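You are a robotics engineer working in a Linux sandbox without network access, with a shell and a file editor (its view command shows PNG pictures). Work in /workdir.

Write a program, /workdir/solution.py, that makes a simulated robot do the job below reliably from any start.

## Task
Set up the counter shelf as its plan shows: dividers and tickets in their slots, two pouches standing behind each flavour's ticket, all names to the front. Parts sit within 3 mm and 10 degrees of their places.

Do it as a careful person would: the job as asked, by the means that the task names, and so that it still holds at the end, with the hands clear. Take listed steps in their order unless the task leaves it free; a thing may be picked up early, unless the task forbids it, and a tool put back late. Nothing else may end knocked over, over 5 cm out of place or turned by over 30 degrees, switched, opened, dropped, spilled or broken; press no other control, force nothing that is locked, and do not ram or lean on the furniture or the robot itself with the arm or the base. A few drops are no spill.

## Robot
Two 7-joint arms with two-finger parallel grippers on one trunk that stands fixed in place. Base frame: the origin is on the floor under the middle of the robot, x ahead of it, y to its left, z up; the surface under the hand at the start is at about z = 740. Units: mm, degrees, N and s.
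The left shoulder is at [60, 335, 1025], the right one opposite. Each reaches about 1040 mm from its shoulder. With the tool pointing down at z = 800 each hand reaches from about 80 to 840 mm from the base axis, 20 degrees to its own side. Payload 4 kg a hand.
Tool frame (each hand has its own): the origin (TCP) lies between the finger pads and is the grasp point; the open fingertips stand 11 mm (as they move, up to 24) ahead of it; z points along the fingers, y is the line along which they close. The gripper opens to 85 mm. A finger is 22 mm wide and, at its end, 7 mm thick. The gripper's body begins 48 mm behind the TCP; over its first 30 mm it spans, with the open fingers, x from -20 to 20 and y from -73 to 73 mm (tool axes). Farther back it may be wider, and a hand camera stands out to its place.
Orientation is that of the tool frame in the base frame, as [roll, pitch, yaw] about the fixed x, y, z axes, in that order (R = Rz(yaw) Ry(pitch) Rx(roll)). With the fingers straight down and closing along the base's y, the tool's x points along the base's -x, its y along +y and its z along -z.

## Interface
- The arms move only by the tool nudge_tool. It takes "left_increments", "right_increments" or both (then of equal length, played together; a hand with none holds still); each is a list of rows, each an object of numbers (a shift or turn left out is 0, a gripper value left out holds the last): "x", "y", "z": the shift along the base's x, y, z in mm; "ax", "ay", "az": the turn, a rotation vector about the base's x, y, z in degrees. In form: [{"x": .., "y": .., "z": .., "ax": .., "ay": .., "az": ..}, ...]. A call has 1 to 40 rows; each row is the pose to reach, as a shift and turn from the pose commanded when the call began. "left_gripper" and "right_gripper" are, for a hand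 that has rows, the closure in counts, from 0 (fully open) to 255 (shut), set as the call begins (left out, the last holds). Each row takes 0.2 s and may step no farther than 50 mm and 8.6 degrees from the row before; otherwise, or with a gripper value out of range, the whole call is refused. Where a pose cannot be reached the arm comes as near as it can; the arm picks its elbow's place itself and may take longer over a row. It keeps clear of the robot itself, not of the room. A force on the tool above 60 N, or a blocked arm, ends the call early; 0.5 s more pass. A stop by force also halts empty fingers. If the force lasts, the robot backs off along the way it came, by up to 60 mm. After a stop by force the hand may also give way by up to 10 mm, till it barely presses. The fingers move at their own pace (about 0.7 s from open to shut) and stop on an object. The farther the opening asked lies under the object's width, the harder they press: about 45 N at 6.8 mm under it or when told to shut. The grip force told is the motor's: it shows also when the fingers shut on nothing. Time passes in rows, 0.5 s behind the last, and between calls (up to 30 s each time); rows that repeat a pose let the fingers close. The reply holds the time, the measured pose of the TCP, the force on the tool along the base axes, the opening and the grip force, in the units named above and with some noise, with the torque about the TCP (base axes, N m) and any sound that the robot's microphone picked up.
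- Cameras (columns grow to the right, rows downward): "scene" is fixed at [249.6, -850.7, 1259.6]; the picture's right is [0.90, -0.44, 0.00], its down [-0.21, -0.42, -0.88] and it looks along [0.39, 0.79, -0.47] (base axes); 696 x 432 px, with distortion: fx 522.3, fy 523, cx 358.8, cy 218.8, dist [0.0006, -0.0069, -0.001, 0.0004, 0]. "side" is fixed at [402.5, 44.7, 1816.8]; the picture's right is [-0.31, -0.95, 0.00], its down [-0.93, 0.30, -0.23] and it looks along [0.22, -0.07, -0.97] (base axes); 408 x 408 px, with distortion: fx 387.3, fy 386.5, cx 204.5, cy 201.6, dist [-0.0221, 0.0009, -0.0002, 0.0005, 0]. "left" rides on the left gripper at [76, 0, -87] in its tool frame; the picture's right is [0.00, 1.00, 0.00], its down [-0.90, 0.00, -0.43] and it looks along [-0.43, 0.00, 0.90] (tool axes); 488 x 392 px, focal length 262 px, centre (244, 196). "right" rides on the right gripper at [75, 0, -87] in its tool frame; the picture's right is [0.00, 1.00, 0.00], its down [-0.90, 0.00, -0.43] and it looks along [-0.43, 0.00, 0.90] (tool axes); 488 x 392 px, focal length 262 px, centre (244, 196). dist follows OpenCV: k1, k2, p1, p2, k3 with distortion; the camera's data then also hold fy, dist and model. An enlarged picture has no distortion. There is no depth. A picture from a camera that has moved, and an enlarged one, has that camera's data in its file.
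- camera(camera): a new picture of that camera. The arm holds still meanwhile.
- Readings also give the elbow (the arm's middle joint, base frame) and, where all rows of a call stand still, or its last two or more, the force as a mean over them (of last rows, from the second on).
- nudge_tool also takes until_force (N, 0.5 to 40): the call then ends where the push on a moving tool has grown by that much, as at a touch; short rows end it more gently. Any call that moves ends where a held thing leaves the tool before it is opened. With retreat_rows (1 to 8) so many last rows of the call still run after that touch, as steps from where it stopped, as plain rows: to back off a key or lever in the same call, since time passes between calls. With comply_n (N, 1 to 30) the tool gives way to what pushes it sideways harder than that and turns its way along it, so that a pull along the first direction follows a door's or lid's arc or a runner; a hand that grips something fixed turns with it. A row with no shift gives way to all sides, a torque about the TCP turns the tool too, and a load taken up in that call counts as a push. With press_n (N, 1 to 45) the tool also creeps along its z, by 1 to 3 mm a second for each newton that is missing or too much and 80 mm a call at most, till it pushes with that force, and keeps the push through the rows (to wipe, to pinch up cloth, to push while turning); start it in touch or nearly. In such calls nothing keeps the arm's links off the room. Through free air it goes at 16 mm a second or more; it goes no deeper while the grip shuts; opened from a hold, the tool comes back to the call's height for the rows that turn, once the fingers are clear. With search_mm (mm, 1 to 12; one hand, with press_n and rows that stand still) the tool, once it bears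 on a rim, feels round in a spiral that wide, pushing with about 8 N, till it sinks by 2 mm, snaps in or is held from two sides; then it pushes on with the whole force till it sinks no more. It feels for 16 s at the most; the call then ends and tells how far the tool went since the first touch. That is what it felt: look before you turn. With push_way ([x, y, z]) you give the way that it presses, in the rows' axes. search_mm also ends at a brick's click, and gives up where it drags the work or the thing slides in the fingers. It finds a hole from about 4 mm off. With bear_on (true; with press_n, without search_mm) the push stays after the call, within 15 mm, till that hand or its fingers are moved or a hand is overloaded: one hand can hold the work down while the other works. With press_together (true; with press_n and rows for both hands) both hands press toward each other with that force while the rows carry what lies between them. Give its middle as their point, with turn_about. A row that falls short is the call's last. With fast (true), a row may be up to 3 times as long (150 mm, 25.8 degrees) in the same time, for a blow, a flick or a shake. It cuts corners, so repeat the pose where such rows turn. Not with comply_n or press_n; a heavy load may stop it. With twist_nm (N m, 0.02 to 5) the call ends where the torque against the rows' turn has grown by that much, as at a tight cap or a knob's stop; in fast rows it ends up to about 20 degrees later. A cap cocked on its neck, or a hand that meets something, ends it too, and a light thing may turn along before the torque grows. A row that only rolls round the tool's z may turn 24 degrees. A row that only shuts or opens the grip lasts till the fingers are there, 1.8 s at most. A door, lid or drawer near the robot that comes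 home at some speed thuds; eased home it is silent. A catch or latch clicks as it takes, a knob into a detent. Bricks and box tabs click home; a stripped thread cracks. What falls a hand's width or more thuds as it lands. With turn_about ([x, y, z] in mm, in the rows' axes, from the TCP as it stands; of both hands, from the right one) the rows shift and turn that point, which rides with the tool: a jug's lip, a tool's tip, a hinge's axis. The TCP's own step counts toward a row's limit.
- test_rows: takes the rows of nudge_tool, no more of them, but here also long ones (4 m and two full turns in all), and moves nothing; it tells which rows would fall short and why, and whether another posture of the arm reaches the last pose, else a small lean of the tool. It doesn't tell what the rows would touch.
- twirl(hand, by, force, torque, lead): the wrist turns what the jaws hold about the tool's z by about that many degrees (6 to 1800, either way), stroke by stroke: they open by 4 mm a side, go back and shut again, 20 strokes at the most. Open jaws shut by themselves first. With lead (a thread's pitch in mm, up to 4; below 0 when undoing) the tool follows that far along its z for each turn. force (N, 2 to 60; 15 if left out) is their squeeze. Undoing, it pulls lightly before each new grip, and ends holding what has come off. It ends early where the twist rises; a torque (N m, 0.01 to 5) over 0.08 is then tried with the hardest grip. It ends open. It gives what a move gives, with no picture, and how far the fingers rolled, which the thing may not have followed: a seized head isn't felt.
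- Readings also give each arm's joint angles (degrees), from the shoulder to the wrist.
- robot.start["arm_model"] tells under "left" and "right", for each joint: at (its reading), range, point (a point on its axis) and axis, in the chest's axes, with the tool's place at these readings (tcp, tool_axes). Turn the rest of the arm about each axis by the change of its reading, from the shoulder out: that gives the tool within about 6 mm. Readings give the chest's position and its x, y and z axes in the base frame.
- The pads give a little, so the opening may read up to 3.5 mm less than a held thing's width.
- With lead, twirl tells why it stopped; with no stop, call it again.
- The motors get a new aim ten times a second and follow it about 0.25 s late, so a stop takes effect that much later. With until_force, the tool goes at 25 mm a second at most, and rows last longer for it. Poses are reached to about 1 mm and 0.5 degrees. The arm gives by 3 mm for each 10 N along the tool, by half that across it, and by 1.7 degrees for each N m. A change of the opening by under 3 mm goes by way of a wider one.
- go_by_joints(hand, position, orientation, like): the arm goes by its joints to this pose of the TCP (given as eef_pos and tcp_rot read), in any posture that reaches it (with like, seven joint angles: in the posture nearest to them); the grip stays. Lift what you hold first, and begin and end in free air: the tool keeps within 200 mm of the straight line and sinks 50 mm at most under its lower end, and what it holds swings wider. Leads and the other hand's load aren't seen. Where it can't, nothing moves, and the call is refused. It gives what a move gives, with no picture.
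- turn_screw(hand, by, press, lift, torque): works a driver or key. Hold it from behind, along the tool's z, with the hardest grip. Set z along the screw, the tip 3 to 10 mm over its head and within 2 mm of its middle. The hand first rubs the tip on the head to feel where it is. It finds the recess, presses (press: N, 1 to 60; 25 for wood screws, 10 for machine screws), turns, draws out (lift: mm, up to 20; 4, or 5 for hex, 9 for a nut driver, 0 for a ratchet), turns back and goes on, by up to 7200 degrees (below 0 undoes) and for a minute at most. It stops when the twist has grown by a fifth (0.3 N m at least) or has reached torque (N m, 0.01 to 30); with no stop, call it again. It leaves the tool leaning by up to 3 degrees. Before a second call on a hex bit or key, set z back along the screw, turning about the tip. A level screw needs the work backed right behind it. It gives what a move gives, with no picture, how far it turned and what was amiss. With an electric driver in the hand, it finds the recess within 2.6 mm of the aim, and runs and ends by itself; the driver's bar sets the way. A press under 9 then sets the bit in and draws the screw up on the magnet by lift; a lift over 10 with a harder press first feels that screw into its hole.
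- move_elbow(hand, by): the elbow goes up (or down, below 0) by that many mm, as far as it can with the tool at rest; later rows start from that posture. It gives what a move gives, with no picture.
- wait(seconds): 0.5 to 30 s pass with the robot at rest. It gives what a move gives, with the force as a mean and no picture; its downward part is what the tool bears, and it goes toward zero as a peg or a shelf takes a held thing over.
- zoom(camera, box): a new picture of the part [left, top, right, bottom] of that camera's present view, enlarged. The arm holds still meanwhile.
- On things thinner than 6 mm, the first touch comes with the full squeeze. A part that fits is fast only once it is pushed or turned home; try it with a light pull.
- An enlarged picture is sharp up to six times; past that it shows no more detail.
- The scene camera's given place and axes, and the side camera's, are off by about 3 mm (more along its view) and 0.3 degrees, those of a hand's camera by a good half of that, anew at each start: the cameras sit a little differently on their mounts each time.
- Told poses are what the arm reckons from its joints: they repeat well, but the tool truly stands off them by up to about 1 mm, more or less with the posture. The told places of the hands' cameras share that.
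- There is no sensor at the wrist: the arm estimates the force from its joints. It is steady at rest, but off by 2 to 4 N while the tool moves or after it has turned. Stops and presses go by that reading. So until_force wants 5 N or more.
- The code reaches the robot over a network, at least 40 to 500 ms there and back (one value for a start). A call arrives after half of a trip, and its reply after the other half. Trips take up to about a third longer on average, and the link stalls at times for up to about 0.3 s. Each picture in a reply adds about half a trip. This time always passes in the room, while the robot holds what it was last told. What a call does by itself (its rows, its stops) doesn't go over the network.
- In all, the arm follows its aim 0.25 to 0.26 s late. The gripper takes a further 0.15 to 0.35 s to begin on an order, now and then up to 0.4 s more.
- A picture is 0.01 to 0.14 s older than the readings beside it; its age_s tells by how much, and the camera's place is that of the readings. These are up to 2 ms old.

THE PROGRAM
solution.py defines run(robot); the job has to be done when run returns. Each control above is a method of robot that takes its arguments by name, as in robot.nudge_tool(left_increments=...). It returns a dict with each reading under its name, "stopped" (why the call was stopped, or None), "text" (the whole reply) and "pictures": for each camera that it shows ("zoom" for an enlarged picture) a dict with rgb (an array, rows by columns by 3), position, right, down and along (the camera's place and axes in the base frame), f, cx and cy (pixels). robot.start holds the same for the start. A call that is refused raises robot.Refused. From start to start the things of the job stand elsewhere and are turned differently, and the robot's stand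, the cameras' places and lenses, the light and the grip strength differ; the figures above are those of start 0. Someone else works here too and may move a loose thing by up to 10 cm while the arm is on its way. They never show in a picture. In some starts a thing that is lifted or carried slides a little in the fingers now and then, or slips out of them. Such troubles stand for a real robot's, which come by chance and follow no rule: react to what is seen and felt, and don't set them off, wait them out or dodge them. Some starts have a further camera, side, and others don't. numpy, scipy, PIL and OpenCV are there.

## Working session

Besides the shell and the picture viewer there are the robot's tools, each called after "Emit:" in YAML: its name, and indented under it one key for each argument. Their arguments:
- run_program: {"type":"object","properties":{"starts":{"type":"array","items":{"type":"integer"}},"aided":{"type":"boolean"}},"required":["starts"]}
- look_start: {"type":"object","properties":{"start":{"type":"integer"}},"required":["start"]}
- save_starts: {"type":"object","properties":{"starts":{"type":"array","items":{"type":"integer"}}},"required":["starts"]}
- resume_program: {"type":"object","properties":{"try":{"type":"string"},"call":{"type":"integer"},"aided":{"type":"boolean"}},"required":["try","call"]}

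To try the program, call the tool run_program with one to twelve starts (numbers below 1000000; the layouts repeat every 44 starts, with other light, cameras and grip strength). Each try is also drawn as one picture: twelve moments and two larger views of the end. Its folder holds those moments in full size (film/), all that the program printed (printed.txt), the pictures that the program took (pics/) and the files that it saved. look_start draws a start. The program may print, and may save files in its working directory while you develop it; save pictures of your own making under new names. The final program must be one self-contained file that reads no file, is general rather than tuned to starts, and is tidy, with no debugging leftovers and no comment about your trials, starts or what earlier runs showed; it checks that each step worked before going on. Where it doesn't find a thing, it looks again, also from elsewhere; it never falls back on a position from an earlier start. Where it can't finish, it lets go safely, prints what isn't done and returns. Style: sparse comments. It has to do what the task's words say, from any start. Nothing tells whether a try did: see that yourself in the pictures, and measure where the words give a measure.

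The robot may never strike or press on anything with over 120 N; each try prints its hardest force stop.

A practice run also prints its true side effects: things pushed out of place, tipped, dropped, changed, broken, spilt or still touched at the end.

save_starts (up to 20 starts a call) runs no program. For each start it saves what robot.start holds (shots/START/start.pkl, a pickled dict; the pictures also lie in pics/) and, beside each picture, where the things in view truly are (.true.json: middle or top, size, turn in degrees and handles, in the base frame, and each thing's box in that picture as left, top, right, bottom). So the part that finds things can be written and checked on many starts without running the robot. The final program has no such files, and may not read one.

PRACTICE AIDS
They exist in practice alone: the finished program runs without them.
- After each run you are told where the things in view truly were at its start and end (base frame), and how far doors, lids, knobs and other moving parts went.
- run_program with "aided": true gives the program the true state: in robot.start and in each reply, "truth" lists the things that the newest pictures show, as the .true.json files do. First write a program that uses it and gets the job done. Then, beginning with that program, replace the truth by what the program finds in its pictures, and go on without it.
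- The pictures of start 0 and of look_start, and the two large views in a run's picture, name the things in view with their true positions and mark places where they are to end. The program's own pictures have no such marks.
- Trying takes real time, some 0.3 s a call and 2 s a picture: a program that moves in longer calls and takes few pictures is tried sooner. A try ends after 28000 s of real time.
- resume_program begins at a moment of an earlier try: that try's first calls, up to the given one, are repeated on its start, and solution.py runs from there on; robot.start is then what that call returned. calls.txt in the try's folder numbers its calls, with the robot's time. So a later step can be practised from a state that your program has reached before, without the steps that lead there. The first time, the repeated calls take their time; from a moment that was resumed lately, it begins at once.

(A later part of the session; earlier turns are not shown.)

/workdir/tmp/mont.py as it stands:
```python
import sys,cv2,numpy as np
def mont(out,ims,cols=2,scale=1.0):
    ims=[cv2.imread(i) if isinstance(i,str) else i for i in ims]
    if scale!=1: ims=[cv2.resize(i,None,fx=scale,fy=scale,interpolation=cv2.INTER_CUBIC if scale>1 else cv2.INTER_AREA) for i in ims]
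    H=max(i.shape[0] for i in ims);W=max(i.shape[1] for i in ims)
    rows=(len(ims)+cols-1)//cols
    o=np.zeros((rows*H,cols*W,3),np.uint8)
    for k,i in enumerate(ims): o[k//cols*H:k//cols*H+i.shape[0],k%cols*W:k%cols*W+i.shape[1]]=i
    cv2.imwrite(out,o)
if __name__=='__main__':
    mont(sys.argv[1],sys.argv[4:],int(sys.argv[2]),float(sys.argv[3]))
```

View /workdir/tmp/a.png

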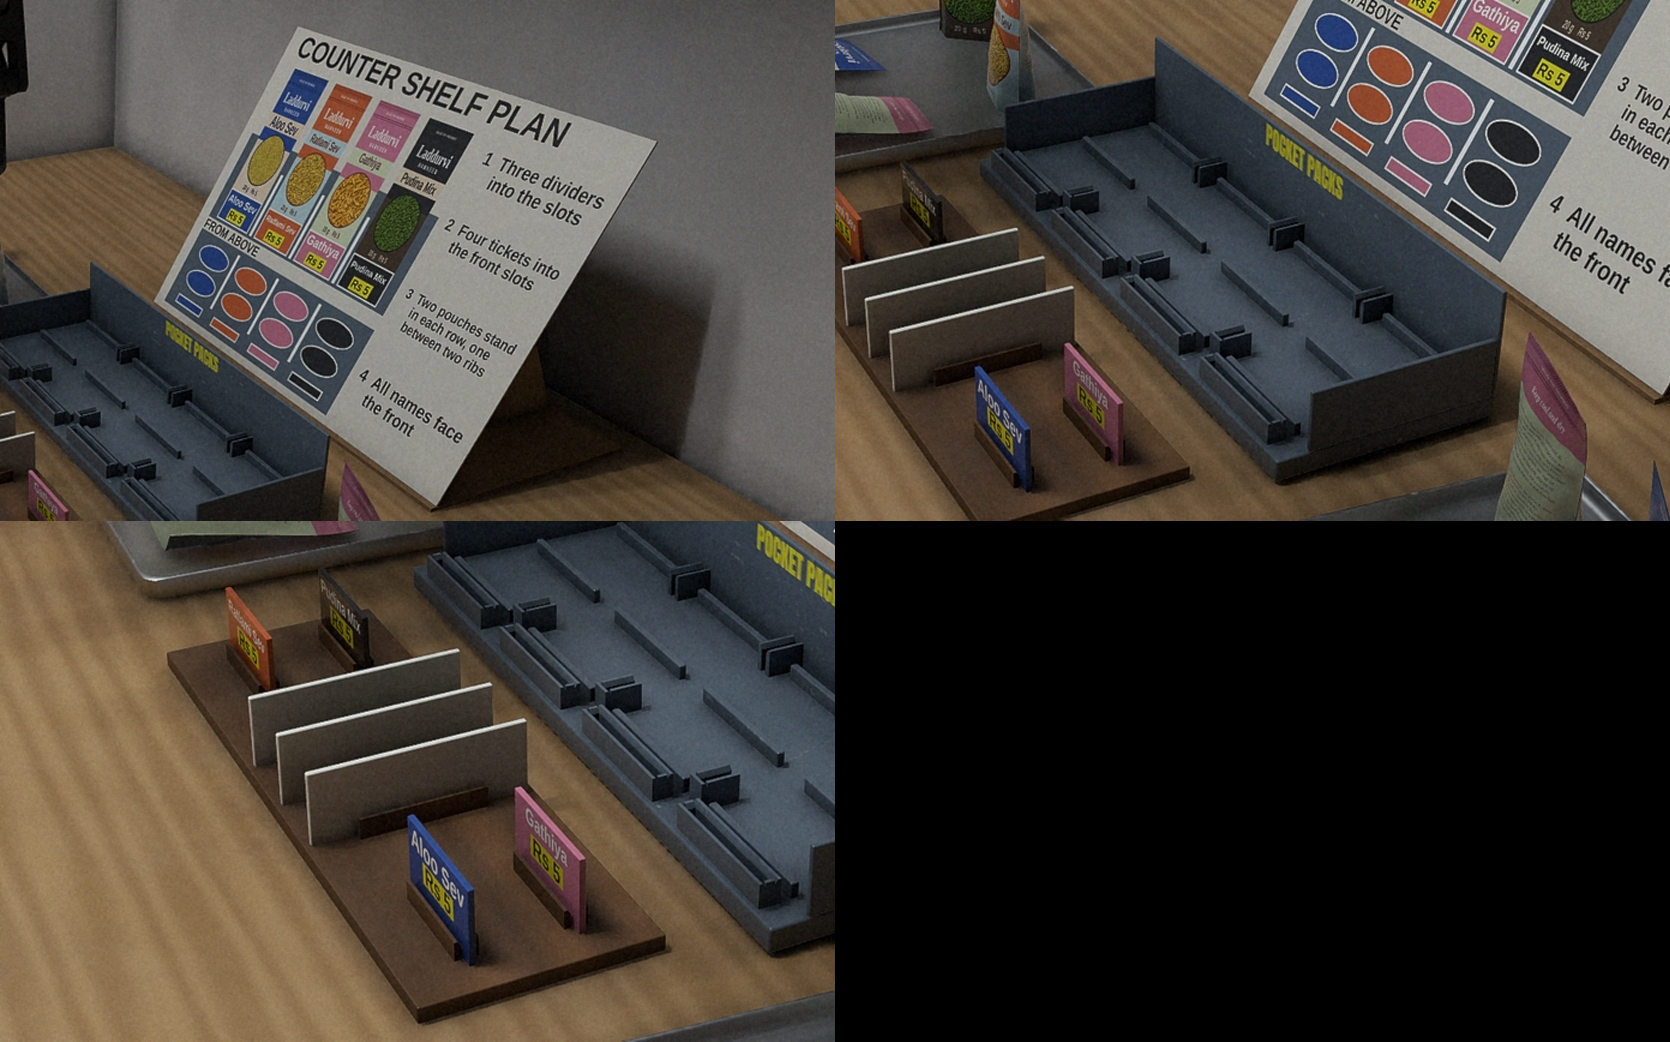

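View /workdir/tmp/b.png

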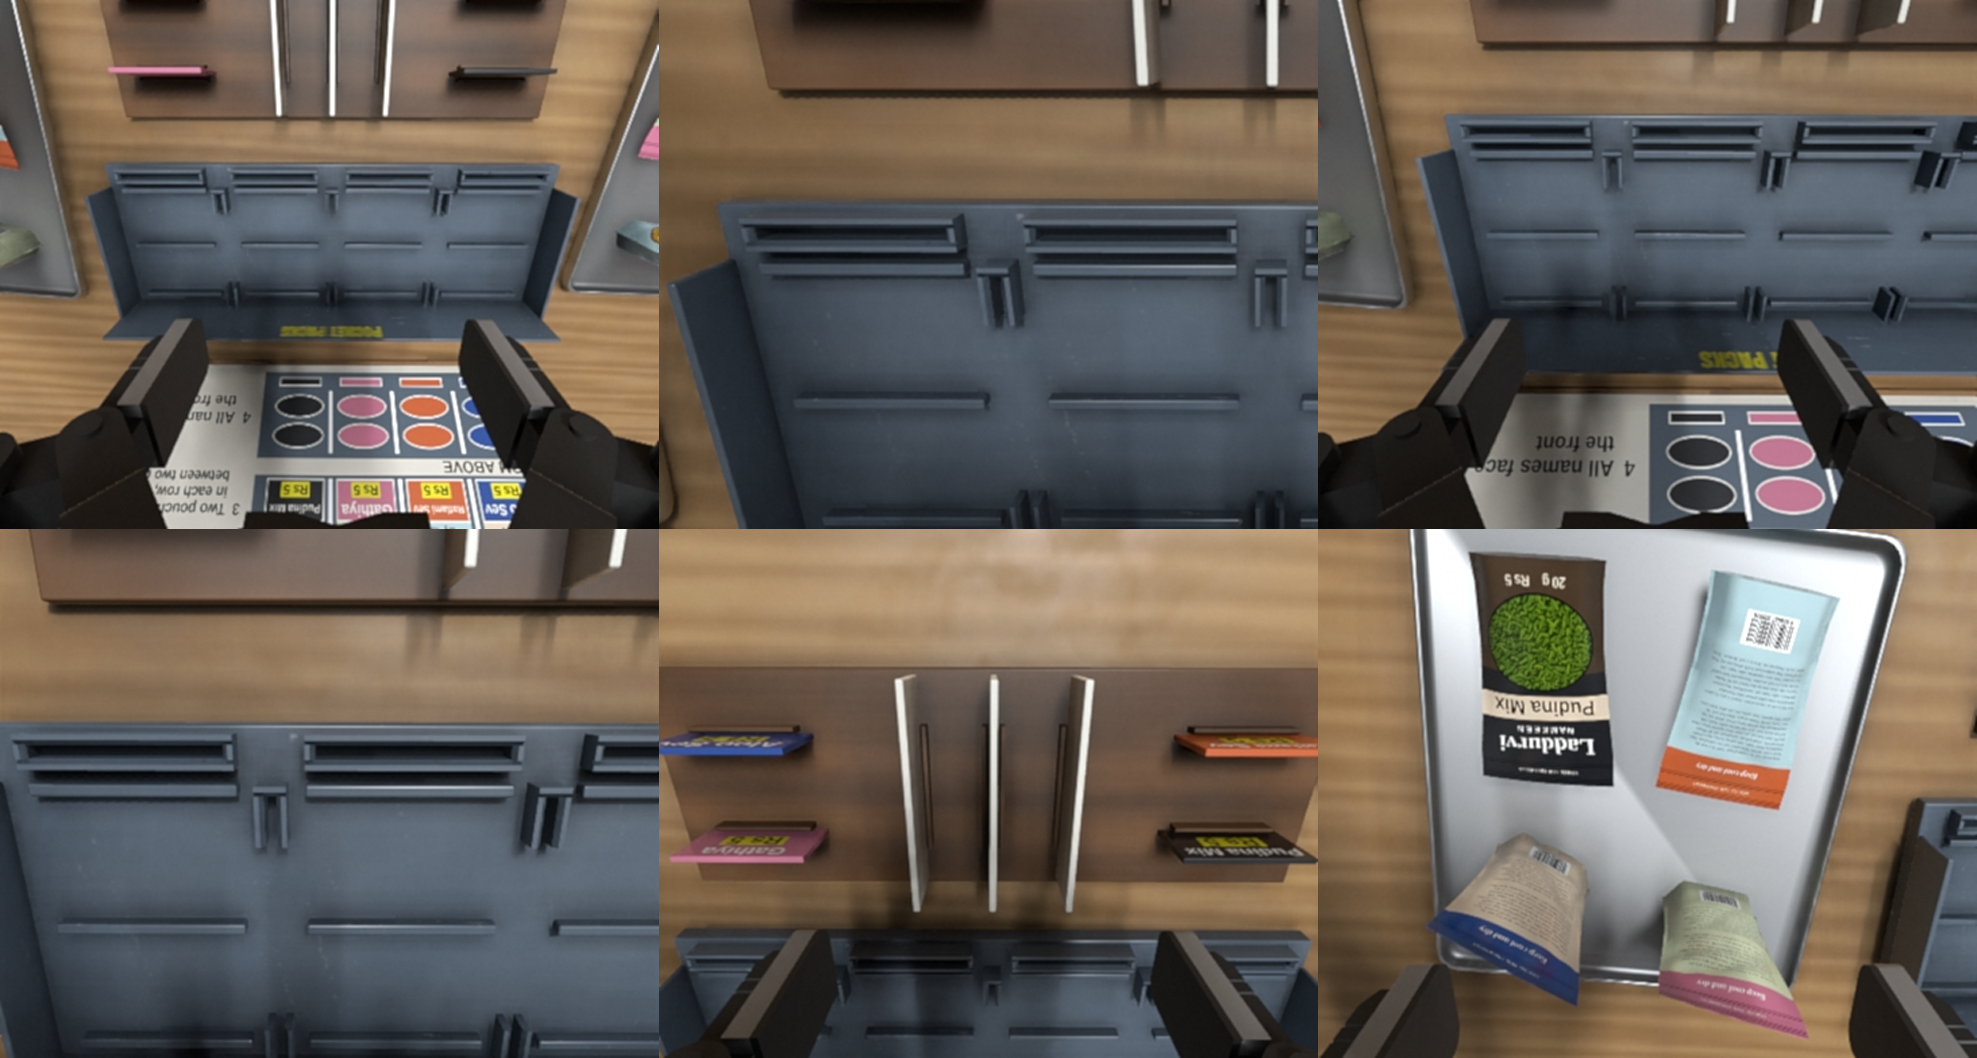

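```bash
cd /workdir; mkdir -p dev; cat > dev/base0.py <<'E'
import numpy as np, cv2, pickle, time
from scipy.spatial.transform import Rotation as Rot
def rot(axis,deg): return Rot.from_euler(axis,deg,degrees=True).as_matrix()
def pose(p=(0,0,0),R=None):
    T=np.eye(4); T[:3,3]=p
    if R is not None: T[:3,:3]=R
    return T
def apply(T,P): return np.asarray(P,float)@T[:3,:3].T+T[:3,3]
inv=np.linalg.inv
DOWN=np.diag([-1.,1,-1])
def swing_twist(R,side):
    z=R[:,2]; ax=np.cross([0,0,-1],z); s=np.linalg.norm(ax)
    sw=ax/s*np.arctan2(s,-z[2]) if s>1e-9 else np.zeros(3)
    x=Rot.from_rotvec(-sw).apply(R[:,0])
    tw=side*(np.degrees(np.arctan2(x[1],x[0]))-180)
    return sw,(tw+35)%360-35
def compose(sw,tw,side): return Rot.from_rotvec(sw).as_matrix()@rot('z',side*tw)@DOWN
class Rig:
    def __init__(s,robot): s.robot=robot; s.r=robot.start; s.shots=[]; s.mount={}
    def T(s,h): return pose(s.r[h+'_eef_pos'],rot('xyz',s.r[h+'_tcp_rot']))
    def rows(s,h,Ts):
        T0=s.T(h)
        return [dict(zip(('x','y','z','ax','ay','az'),map(float,np.r_[T[:3,3]-T0[:3,3],Rot.from_matrix(T[:3,:3]@T0[:3,:3].T).as_rotvec(degrees=True)]))) for T in Ts]
    def path(s,h,A,B,step=35,turn=7.5):
        side=1 if h=='left' else -1
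        (s0,t0),(s1,t1)=swing_twist(A[:3,:3],side),swing_twist(B[:3,:3],side)
        n=int(max(np.linalg.norm(A[:3,3]-B[:3,3])/step,(np.degrees(np.linalg.norm(s1-s0))+abs(t1-t0))/turn))+1
        return [pose(A[:3,3]*(1-u)+B[:3,3]*u,compose(s0*(1-u)+s1*u,t0*(1-u)+t1*u,side)) for u in np.arange(1,n+1)/n]
    def go(s,h,T,step=35,hold=1,**kw):
        Ts=s.path(h,s.T(h),T,step); Ts+=Ts[-1:]*hold
        while Ts:
            s.r=s.robot.nudge_tool(**{h+'_increments':s.rows(h,Ts[:40])},**kw); Ts=Ts[40:]
            if s.r['stopped']: print('STOP',s.r['stopped']); break
        E=s.T(h); e=E[:3,3]-T[:3,3]
        extra=[l for l in s.r['text'].split('\n') if not l.startswith(('left_','right_','chest','clock'))and 'joints allow' not in l]
        print('go',h,T[:3,3].round(1),'err',e.round(1),Rot.from_matrix(E[:3,:3]@T[:3,:3].T).as_rotvec(degrees=True).round(1),'q',s.r[h+'_joint angles'],'F',s.r[h+'_force'],'w',s.r[h+'_gripper_width'],'t',s.r['clock'],*extra)
    def grip(s,h,c,n=3):
        s.r=s.robot.nudge_tool(**{h+'_increments':[{}]*n,h+'_gripper':c})
        print('grip',h,c,s.r[h+'_gripper_width'],s.r[h+'_gripper_force'],s.r[h+'_eef_pos'],s.r[h+'_force'],s.r['clock'],s.r['stopped'])
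    def shot(s,cam,box=None,tag=''):
        r=s.robot.camera(camera=cam) if box is None else s.robot.zoom(camera=cam,box=[int(b) for b in box])
        p=dict(list(r['pictures'].values())[0]); p.update(cam=cam,tag=tag,truth=r.get('truth'),T={h:s.T(h) for h in('left','right')},w={h:s.r[h+'_gripper_width'] for h in('left','right')})
        s.shots.append(p); return p
    def camT(s,cam):
        p=s.robot.start['pictures'][cam]; C=pose(p['position'],np.c_[p['right'],p['down'],p['along']])
        if cam in('left','right'):
            r=s.robot.start; return s.T(cam)@inv(pose(r[cam+'_eef_pos'],rot('xyz',r[cam+'_tcp_rot'])))@C
        return C
    def zoom(s,cam,P,tag='',pad=4):
        p=s.robot.start['pictures'][cam]; q=apply(inv(s.camT(cam)),P); uv=q[:,:2]/q[:,2:]*p['f']+[p['cx'],p['cy']]
        H,W=p['rgb'].shape[:2]
        return s.shot(cam,np.r_[np.clip(uv.min(0)-pad,0,[W-20,H-20]),np.clip(uv.max(0)+pad,20,[W,H])],tag)
    def aim(s,h,P,d,R):
        M=inv(s.T(h))@s.camT(h); v=M[:3,3]+d*(M[:3,2]*.97-M[:3,1]*.24)
        return pose(np.array(P)-R@v,R)
    def save(s,name='shots.pkl'): pickle.dump((s.robot.start,s.shots),open(name,'wb'))
def boxpts(c,size):
    return np.array(c)+np.array([[i,j,k] for i in(-.5,.5) for j in(-.5,.5) for k in(-.5,.5)])*size
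E
cat > dev/e1.py <<'E'
def run(robot):
    g=Rig(robot); t0=time.time()
    th=robot.start['truth']; print(type(th), th[0] if isinstance(th,list) else list(th))
    F=np.array([t for t in th if 'frame' in t['name']][0]['centre']); F[2]=755
    for h in('left','right'):
        for c in (0,80,160,255):
            g.grip(h,c); g.shot(h,tag='fing'); g.shot(h,[84,180,404,392] if c<160 else [164,200,324,330],tag='fingz')
        g.grip(h,0)
    g.go('left',pose([380,380,1050],DOWN))
    h='right'
    for R,d in ((rot('y',10)@DOWN,270),(rot('y',-35)@DOWN,270),(rot('x',-25)@rot('z',-90)@DOWN,260),(rot('x',40)@rot('z',-90)@DOWN,260),(rot('y',-15)@rot('z',180)@DOWN,260),(rot('y',15)@rot('z',180)@DOWN,220)):
        c=F+[0,-88,0]
        g.go(h,g.aim(h,c,d,R),hold=3); g.shot(h,tag='frame')
        g.zoom(h,boxpts(c,[130,200,30]),'frame')
        g.zoom(h,boxpts(c+[-45,-20,0],[40,90,15]),'frame')
        g.zoom(h,boxpts(c+[45,0,0],[40,60,15]),'frame')
    for t in th:
        if 'pouch' in t['name'] and t['centre'][1]<F[1]:
            c=np.array(t['centre'])
            for R in ((rot('y',-50)@DOWN,rot('x',-35)@rot('z',-90)@DOWN,rot('y',-15)@rot('z',180)@DOWN,rot('x',45)@rot('z',90)@DOWN) if t['tilt']<40 else (rot('y',-40)@DOWN,rot('y',-15)@rot('z',180)@DOWN,rot('x',45)@rot('z',90)@DOWN)):
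                g.go(h,g.aim(h,c,290,R),hold=3); g.zoom(h,boxpts(c,[70,70,105] if t['tilt']<40 else [110,70,30]),t['name'],pad=0)
    g.go('left',pose([480,100,900],DOWN))
    g.go('right',g.aim('right',[480,100,990],380,rot('x',60)@rot('z',90)@DOWN),hold=3)
    for R in (DOWN,rot('z',90)@DOWN):
        g.go('left',pose([480,100,900],R))
        for c in (0,255):
            g.grip('left',c); g.shot('right',tag='hand'); g.zoom('right',boxpts([480,100,950],[160,0,150]),'hand')
    print(robot.test_rows(right_increments=[{'x':100},{'x':500}]))
    print(robot.test_rows(right_increments=[{'x':10}]))
    g.save(); print(time.time()-t0)
E
cat dev/base0.py dev/e1.py > solution.py
```

```text
(no output)
```

Emit:
run_program:
  starts: [4]
  aided: true

```text
start 4: the program ran to its end; ended at 175 s after 106 calls; force stops 0; side effects: none; picture: runs/004_start4/film.png
truly, at the start (base frame, mm): counter shelf frame middle [648.0, 30.0, 777.0], turned -90.0 degrees; row divider middle [496.0, 66.0, 766.0], turned -90.0 degrees; row divider middle [496.0, 30.0, 766.0], turned -90.0 degrees; row divider middle [496.0, -6.0, 766.0], turned -90.0 degrees; aloo sev ticket middle [472.0, -85.0, 766.0], turned -90.0 degrees; small aloo sev pouch middle [529.0, 412.0, 755.0], turned -86.0 degrees; small aloo sev pouch middle [649.0, -336.0, 796.0], turned -45.0 degrees; ratlami sev ticket middle [472.0, 145.0, 766.0], turned -90.0 degrees; small ratlami sev pouch middle [534.0, -247.0, 755.0], turned 86.0 degrees; small ratlami sev pouch middle [648.0, 304.0, 797.0], turned -100.0 degrees; gathiya ticket middle [520.0, -85.0, 766.0], turned -90.0 degrees; small gathiya pouch middle [529.0, 301.0, 754.0], turned 87.0 degrees; small gathiya pouch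 middle [651.0, -245.0, 796.0], turned 83.0 degrees; pudina mix ticket middle [520.0, 145.0, 766.0], turned -90.0 degrees; small pudina mix pouch middle [534.0, -344.0, 755.0], turned -86.0 degrees; small pudina mix pouch middle [647.0, 407.0, 796.0], turned 96.0 degrees
truly, at the end (base frame, mm): counter shelf frame middle [648.0, 30.0, 777.0], turned -90.0 degrees; row divider middle [496.0, 66.0, 766.0], turned -90.0 degrees; row divider middle [496.0, 30.0, 766.0], turned -90.0 degrees; row divider middle [496.0, -6.0, 766.0], turned -90.0 degrees; aloo sev ticket middle [472.0, -85.0, 766.0], turned -90.0 degrees; small aloo sev pouch middle [529.0, 412.0, 755.0], turned -86.0 degrees; small aloo sev pouch middle [649.0, -336.0, 796.0], turned -45.0 degrees; ratlami sev ticket middle [472.0, 145.0, 766.0], turned -90.0 degrees; small ratlami sev pouch middle [534.0, -247.0, 755.0], turned 86.0 degrees; small ratlami sev pouch middle [648.0, 304.0, 797.0], turned -100.0 degrees; gathiya ticket middle [520.0, -85.0, 766.0], turned -90.0 degrees; small gathiya pouch middle [529.0, 301.0, 754.0], turned 87.0 degrees; small gathiya pouch middle [651.0, -245.0, 796.0], turned 83.0 degrees; pudina mix ticket middle [520.0, 145.0, 766.0], turned -90.0 degrees; small pudina mix pouch middle [534.0, -344.0, 755.0], turned -86.0 degrees; small pudina mix pouch middle [647.0, 407.0, 796.0], turned 96.0 degrees
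}
{'stopped': None, 'text': 'every row is in reach', 'every row is in reach': '', 'truth': [{'name': 'counter shelf frame', 'centre': [648.0, 30.0, 777.0], 'size': [366.0, 128.0, 75.0], 'yaw': -90.0, 'tilt': 0, 'foot_top_z': [740.0, 815.0]}, {'name': 'row divider', 'centre': [496.0, 66.0, 766.0], 'size': [3.0, 102.0, 36.0], 'yaw': -90.0, 'tilt': 0, 'foot_top_z': [748.0, 784.0]}, {'name': 'row divider', 'centre': [496.0, 30.0, 766.0], 'size': [3.0, 102.0, 36.0], 'yaw': -90.0, 'tilt': 0, 'foot_top_z': [748.0, 784.0]}, {'name': 'row divider', 'centre': [496.0, -6.0, 766.0], 'size': [3.0, 102.0, 36.0], 'yaw': -90.0, 'tilt': 0, 'foot_top_z': [748.0, 784.0]}, {'name': 'aloo sev ticket', 'centre': [472.0, -85.0, 766.0], 'size': [60.0, 3.0, 36.0], 'yaw': -90.0, 'tilt': 0, 'foot_top_z': [748.0, 784.0]}, {'name': 'small aloo sev pouch', 'centre': [529.0, 412.0, 755.0], 'size': [68.0, 29.0, 105.0], 'yaw': -86.0, 'tilt': 98, 'foot_top_z': [732.0, 777.0]}, {'name': 'small aloo sev pouch', 'centre': [649.0, -336.0, 796.0], 'size': [68.0, 29.0, 105.0], 'yaw': -45.0, 'tilt': 0, 'foot_top_z': [744.0, 849.0]}, {'name': 'ratlami sev ticket', 'centre': [472.0, 145.0, 766.0], 'size': [60.0, 3.0, 36.0], 'yaw': -90.0, 'tilt': 0, 'foot_top_z': [748.0, 784.0]}, {'name': 'small ratlami sev pouch', 'centre': [534.0, -247.0, 755.0], 'size': [68.0, 29.0, 105.0], 'yaw': 86.0, 'tilt': 98, 'foot_top_z': [733.0, 776.0]}, {'name': 'small ratlami sev pouch', 'centre': [648.0, 304.0, 797.0], 'size': [68.0, 29.0, 105.0], 'yaw': -100.0, 'tilt': 0, 'foot_top_z': [744.0, 849.0]}, {'name': 'gathiya ticket', 'centre': [520.0, -85.0, 766.0], 'size': [60.0, 3.0, 36.0], 'yaw': -90.0, 'tilt': 0, 'foot_top_z': [748.0, 784.0]}, {'name': 'small gathiya pouch', 'centre': [529.0, 301.0, 754.0], 'size': [68.0, 29.0, 104.0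], 'yaw': 87.0, 'tilt': 100, 'foot_top_z': [731.0, 778.0]}, {'name': 'small gathiya pouch', 'centre': [651.0, -245.0, 796.0], 'size': [68.0, 29.0, 104.0], 'yaw': 83.0, 'tilt': 0, 'foot_top_z': [744.0, 848.0]}, {'name': 'pudina mix ticket', 'centre': [520.0, 145.0, 766.0], 'size': [60.0, 3.0, 36.0], 'yaw': -90.0, 'tilt': 0, 'foot_top_z': [748.0, 784.0]}, {'name': 'small pudina mix pouch', 'centre': [534.0, -344.0, 755.0], 'size': [68.0, 29.0, 104.0], 'yaw': -86.0, 'tilt': 97, 'foot_top_z': [732.0, 777.0]}, {'name': 'small pudina mix pouch', 'centre': [647.0, 407.0, 796.0], 'size': [68.0, 29.0, 104.0], 'yaw': 96.0, 'tilt': 0, 'foot_top_z': [744.0, 848.0]}], 'pictures': {}}
178.40339493751526
```

```bash
cd /workdir; cut -c1-330 runs/004_start4/printed.txt | head -75; cat > dev/u.py <<'E'
import sys,pickle,cv2,numpy as np
sys.path.insert(0,'/workdir/tmp')
from mont import mont
def load(run,name='shots.pkl'):
    import glob
    return pickle.load(open(glob.glob(f'/workdir/runs/{run}*/{name}')[0],'rb'))
def bgr(p): return np.ascontiguousarray(p['rgb'][...,::-1])
E
python3 -c "
import sys; sys.path.insert(0,'dev')
from u import *
st,S=load('004')
print([(i,s['tag'],round(s['f'])) for i,s in enumerate(S)])
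mont('tmp/a.png',[bgr(s) for s in S[8:16]]+[bgr(s) for s in S[-8:]],4)
mont('tmp/b.png',[bgr(s) for s in S if 'pouch' in s['tag']],4)
"
```

```text
<class 'list'> {'name': 'counter shelf frame', 'centre': [648.0, 30.0, 777.0], 'size': [366.0, 128.0, 75.0], 'yaw': -90.0, 'tilt': 0, 'foot_top_z': [740.0, 815.0]}
grip left 0 85.2 0.1 [507.7, 194.4, 1001.1] [0.1, -0.3, -0.1] 1.2 None
grip left 80 58.5 0.0 [507.7, 194.4, 1001.1] [-0.5, -0.6, 0.1] 3.5 None
grip left 160 31.2 0.1 [507.7, 194.4, 1001.1] [-0.7, -0.7, -0.1] 5.9 None
grip left 255 0.0 23.0 [507.7, 194.4, 1001.1] [-0.3, -0.3, 0.1] 8.1 None
grip left 0 85.2 0.0 [507.7, 194.4, 1001.1] [-0.5, -0.3, -0.1] 10.9 None
grip right 0 85.2 0.0 [514.9, -172.4, 1014.8] [0.2, 1.0, -0.8] 12.2 None
grip right 80 58.5 0.1 [514.9, -172.4, 1014.8] [0.4, 0.9, -1.2] 14.4 None
grip right 160 32.4 0.1 [514.9, -172.5, 1014.8] [0.3, 1.2, -0.8] 16.7 None
grip right 255 0.0 23.6 [514.9, -172.5, 1014.8] [0.4, 1.3, -1.3] 18.9 None
grip right 0 85.2 0.1 [514.9, -172.5, 1014.8] [0.6, 1.9, -1.6] 21.7 None
go left [ 380.  380. 1050.] err [ 0.  -0.1  0.3] [-0.1  0.  -0. ] q [-71.5, 12.1, -73.5, 101.4, 11.9, 75.4, 175.4] F [-2.1, -0.9, 0.4] w 85.2 t 24.3
go right [698.7 -57.6 926.9] err [-29.8 -18.4  13.7] [ 0.3 -1.8  0.2] q [20.3, 71.6, -32.5, 3.8, 28.2, 112.7, 156.6] F [-0.5, 0.4, 0.7] w 85.2 t 26.7 right hand out of reach, approached as far as the arm can: row 6 (row 6: joint 4 at its end (1 is at the shoulder); short by 5.0 mm and 0.0 degrees)
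go right [562.4 -57.6 912.4] err [-0.4 -0.7  0.8] [ 0.2 -0.  -0.4] q [33.9, 29.6, -8.4, 106.5, 61.1, 30.1, 88.5] F [0.2, 1.7, -0.6] w 85.2 t 31.2
go right [648.4  -6.9 916.9] err [-8.1 -5.1 -1.8] [2.1 0.2 8.3] q [37.6, 74.6, -2.8, 3.9, 24.1, 111.9, 66.7] F [-3.4, 3.4, -2.7] w 85.2 t 36.6 right hand out of reach, approached as far as the arm can: row 17 (row 17: joint 4 at its end (1 is at the shoulder); short by 4.0 mm and 3.0 degrees)
go right [ 648.4 -183.1  869.7] err [ 0.2 -0.2  0.8] [ 0.2  0.1 -0. ] q [-20.0, 56.2, -30.7, 71.6, -17.7, 58.8, 100.9] F [-6.2, -0.1, -3.1] w 85.2 t 41.4
go right [583.1 -58.4 911.8] err [-0.6  0.5 -0. ] [0.1 0.1 0.2] q [43.8, 36.5, 20.8, 84.4, -7.1, 47.7, -23.9] F [-8.2, -1.0, -3.9] w 85.2 t 47.3
go right [652.3 -58.4 887.5] err [-3.1  0.1  1.6] [-0.1 -1.6  0.1] q [23.1, 73.6, 13.0, 7.6, -17.7, 111.5, -22.6] F [-5.9, 1.4, -4.9] w 85.2 t 50.5 right hand out of reach, approached as far as the arm can: row 5 (row 5: the arm is stretched; short by 4.0 mm and 2.0 degrees)
go right [ 508.  -335.6  935.4] err [-0.1 -0.3 -0.6] [-0.  -0.2 -0.1] q [-43.0, 24.3, -52.8, 145.0, 150.1, 37.2, 35.2] F [0.3, 3.3, -1.0] w 85.2 t 61.1
go right [ 649.4 -235.9  967.1] err [-0.2 -0.6  0.1] [-0.  -0.  -0.1] q [18.5, 54.9, -17.9, 45.7, 44.6, 99.6, 58.7] F [-3.8, 2.5, -3.5] w 85.2 t 67.0
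go right [ 582.3 -336.4  982.7] err [ 0.   0.1 -0. ] [-0.3 -0.1 -0.2] q [-12.0, 23.0, -16.0, 92.8, 9.2, 50.2, -7.1] F [-7.8, 1.5, -5.3] w 85.2 t 72.2
go right [ 648.6 -464.3  947.2] err [-0.3 -0.1 -0.3] [-0.1 -0.2 -0.1] q [-33.2, 63.3, -7.9, 36.0, -32.5, 102.6, -62.8] F [-4.0, 1.6, -3.3] w 85.2 t 77.5
go right [ 419.3 -246.6  916.8] err [ 18.8 -17.1   2.9] [ 16.5   3.7 -15.9] q [18.0, 6.5, 4.3, 144.9, -30.9, -9.4, 176.5] F [0.0, 0.9, -2.3] w 85.2 t 88.5 right hand out of reach, approached as far as the arm can: row 1 (row 1: joint 4, 7 at its end (1 is at the shoulder); short by 4.0 mm and 3.0 degrees)
go right [ 467.3 -247.4  941.7] err [-0.2 -0.1 -0.5] [-0.1  0.1  0.3] q [73.5, 40.2, 94.2, 117.6, -53.1, 60.4, 42.5] F [-8.7, 0.3, -5.0] w 85.2 t 95.1
go right [ 533.6 -375.3  906.2] err [-0.3  0.  -0.3] [ 0.   0.3 -0.3] q [-2.9, 52.6, 48.9, 85.3, -63.1, 102.3, -26.1] F [-4.5, 2.5, -3.8] w 85.2 t 100.4
go right [ 510.  -244.6  935.4] err [ 0.4  0.4 -0.4] [ 0.1 -0.  -0.3] q [46.3, 17.6, 30.2, 143.7, -16.5, -27.4, 176.5] F [0.8, 1.7, 0.4] w 85.2 t 113.9
go right [ 651.4 -144.9  967.1] err [-0.3 -0.1 -0.3] [0.2 0.1 0.1] q [42.6, 69.4, 70.9, 25.2, -29.2, 109.4, 81.2] F [-4.4, 3.5, -3.6] w 85.2 t 119.6
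go right [ 584.3 -245.4  982.7] err [ 0.1 -0.4  0.5] [-0.1  0.2  0.2] q [56.7, 48.2, 89.1, 92.7, -56.9, 75.4, 36.2] F [-6.9, 1.2, -4.9] w 85.2 t 124.8
go right [ 650.6 -373.3  947.2] err [-0.6  0.4 -0.4] [-0.3  0.1 -0.2] q [-9.8, 58.2, 37.6, 53.8, -66.2, 106.0, -50.8] F [-4.2, 1.6, -4.8] w 85.2 t 130.1
go right [ 419.3 -343.6  916.8] err [15.  -2.2  2.9] [ 13.    3.1 -11.9] q [-54.2, 10.5, -49.8, 145.1, -5.3, -8.7, 176.5] F [-1.0, 2.0, -1.3] w 85.2 t 140.8 right hand out of reach, approached as far as the arm can: row 3 (row 3: joint 4, 7 at its end (1 is at the shoulder); short by 6.0 mm and 5.0 degrees)
go right [ 467.3 -344.4  941.7] err [ 0.2 -0.1  0.1] [-0.   0.  -0.3] q [5.9, 11.2, 10.1, 117.7, -4.8, 36.5, 6.9] F [-9.1, 0.1, -5.3] w 85.2 t 147.3
go right [ 533.6 -472.3  906.2] err [-0.4  0.4 -0.5] [ 0.  -0.1  0.1] q [-28.4, 51.7, 18.3, 71.1, -44.7, 95.8, -35.0] F [-4.4, 2.5, -3.5] w 85.2 t 152.7
go left [480. 100. 900.] err [-0.3 -0.6 -0.2] [0.1 0.1 0.1] q [-0.9, 41.2, -50.0, 91.4, 34.2, 63.9, 122.2] F [-1.5, -0.2, -0.6] w 85.2 t 155.9
go right [ 479.7 -148.4 1131.3] err [0.  0.1 0. ] [-0.2 -0.1 -0.1] q [-4.6, 19.8, 9.7, 95.6, -60.1, 89.5, -60.9] F [-3.1, 2.6, -5.6] w 85.2 t 159.6
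go left [480. 100. 900.] err [-0.2 -0.2 -0.3] [ 0.  -0.  -0.4] q [-1.1, 41.2, -50.2, 91.5, 34.3, 63.9, 122.7] F [-1.3, -0.2, 0.8] w 85.2 t 160.7
grip left 0 85.2 0.0 [479.9, 99.7, 899.8] [-1.5, -0.3, 0.9] 162.0 None
grip left 255 0.0 25.9 [479.8, 99.8, 899.8] [-1.8, -0.4, 0.7] 164.6 None
go left [480. 100. 900.] err [ 0.6 -0.1 -0.1] [-0.1  0.1  0.1] q [11.6, 34.3, -26.6, 91.8, 17.2, 58.0, 46.6] F [-3.8, -1.2, 4.1] w 0.0 t 168.7
grip left 0 85.2 0.0 [480.6, 100.0, 899.9] [-3.5, -1.1, 4.4] 170.9 None
grip left 255 0.0 25.5 [480.6, 100.0, 899.9] [-3.2, -1.2, 4.5] 174.0 None
{'stopped': None, 'text': 'right hand would fall short: row 2 (row 2: joint 4 at its end (1 is at the shoulder); short by 237.0 mm and 0.0 degrees; no clear posture reaches the last pose from here)', 'right hand would fall short': 'row 2 (row 2: joint 4 at its end (1 is at the shoulder); short by 237.0 mm and 0.0 degrees; no cle
{'stopped': None, 'text': 'every row is in reach', 'every row is in reach': '', 'truth': [{'name': 'counter shelf frame', 'centre': [648.0, 30.0, 777.0], 'size': [366.0, 128.0, 75.0], 'yaw': -90.0, 'tilt': 0, 'foot_top_z': [740.0, 815.0]}, {'name': 'row divider', 'centre': [496.0, 66.0, 766.0], 'size': [3.0, 102.0, 36.0], 'yaw':
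178.40339493751526
[(0, 'fing', 262), (1, 'fingz', 399), (2, 'fing', 262), (3, 'fingz', 399), (4, 'fing', 262), (5, 'fingz', 789), (6, 'fing', 262), (7, 'fingz', 789), (8, 'fing', 262), (9, 'fingz', 399), (10, 'fing', 262), (11, 'fingz', 399), (12, 'fing', 262), (13, 'fingz', 789), (14, 'fing', 262), (15, 'fingz', 789), (16, 'frame', 262), (17, 'frame', 581), (18, 'frame', 1277), (19, 'frame', 1996), (20, 'frame', 262), (21, 'frame', 471), (22, 'frame', 1030), (23, 'frame', 1996), (24, 'frame', 262), (25, 'frame', 468), (26, 'frame', 1080), (27, 'frame', 1406), (28, 'frame', 262), (29, 'frame', 489), (30, 'frame', 996), (31, 'frame', 1445), (32, 'frame', 262), (33, 'frame', 532), (34, 'frame', 1240), (35, 'frame', 1681), (36, 'frame', 262), (37, 'frame', 387), (38, 'frame', 1130), (39, 'frame', 1265), (40, 'small aloo sev pouch', 841), (41, 'small aloo sev pouch', 862), (42, 'small aloo sev pouch', 1251), (43, 'small aloo sev pouch', 841), (44, 'small ratlami sev pouch', 855), (45, 'small ratlami sev pouch', 916), (46, 'small ratlami sev pouch', 1082), (47, 'small gathiya pouch', 848), (48, 'small gathiya pouch', 862), (49, 'small gathiya pouch', 1236), (50, 'small gathiya pouch', 848), (51, 'small pudina mix pouch', 916), (52, 'small pudina mix pouch', 916), (53, 'small pudina mix pouch', 1073), (54, 'hand', 262), (55, 'hand', 933), (56, 'hand', 262), (57, 'hand', 933), (58, 'hand', 262), (59, 'hand', 933), (60, 'hand', 262), (61, 'hand', 933)]
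```

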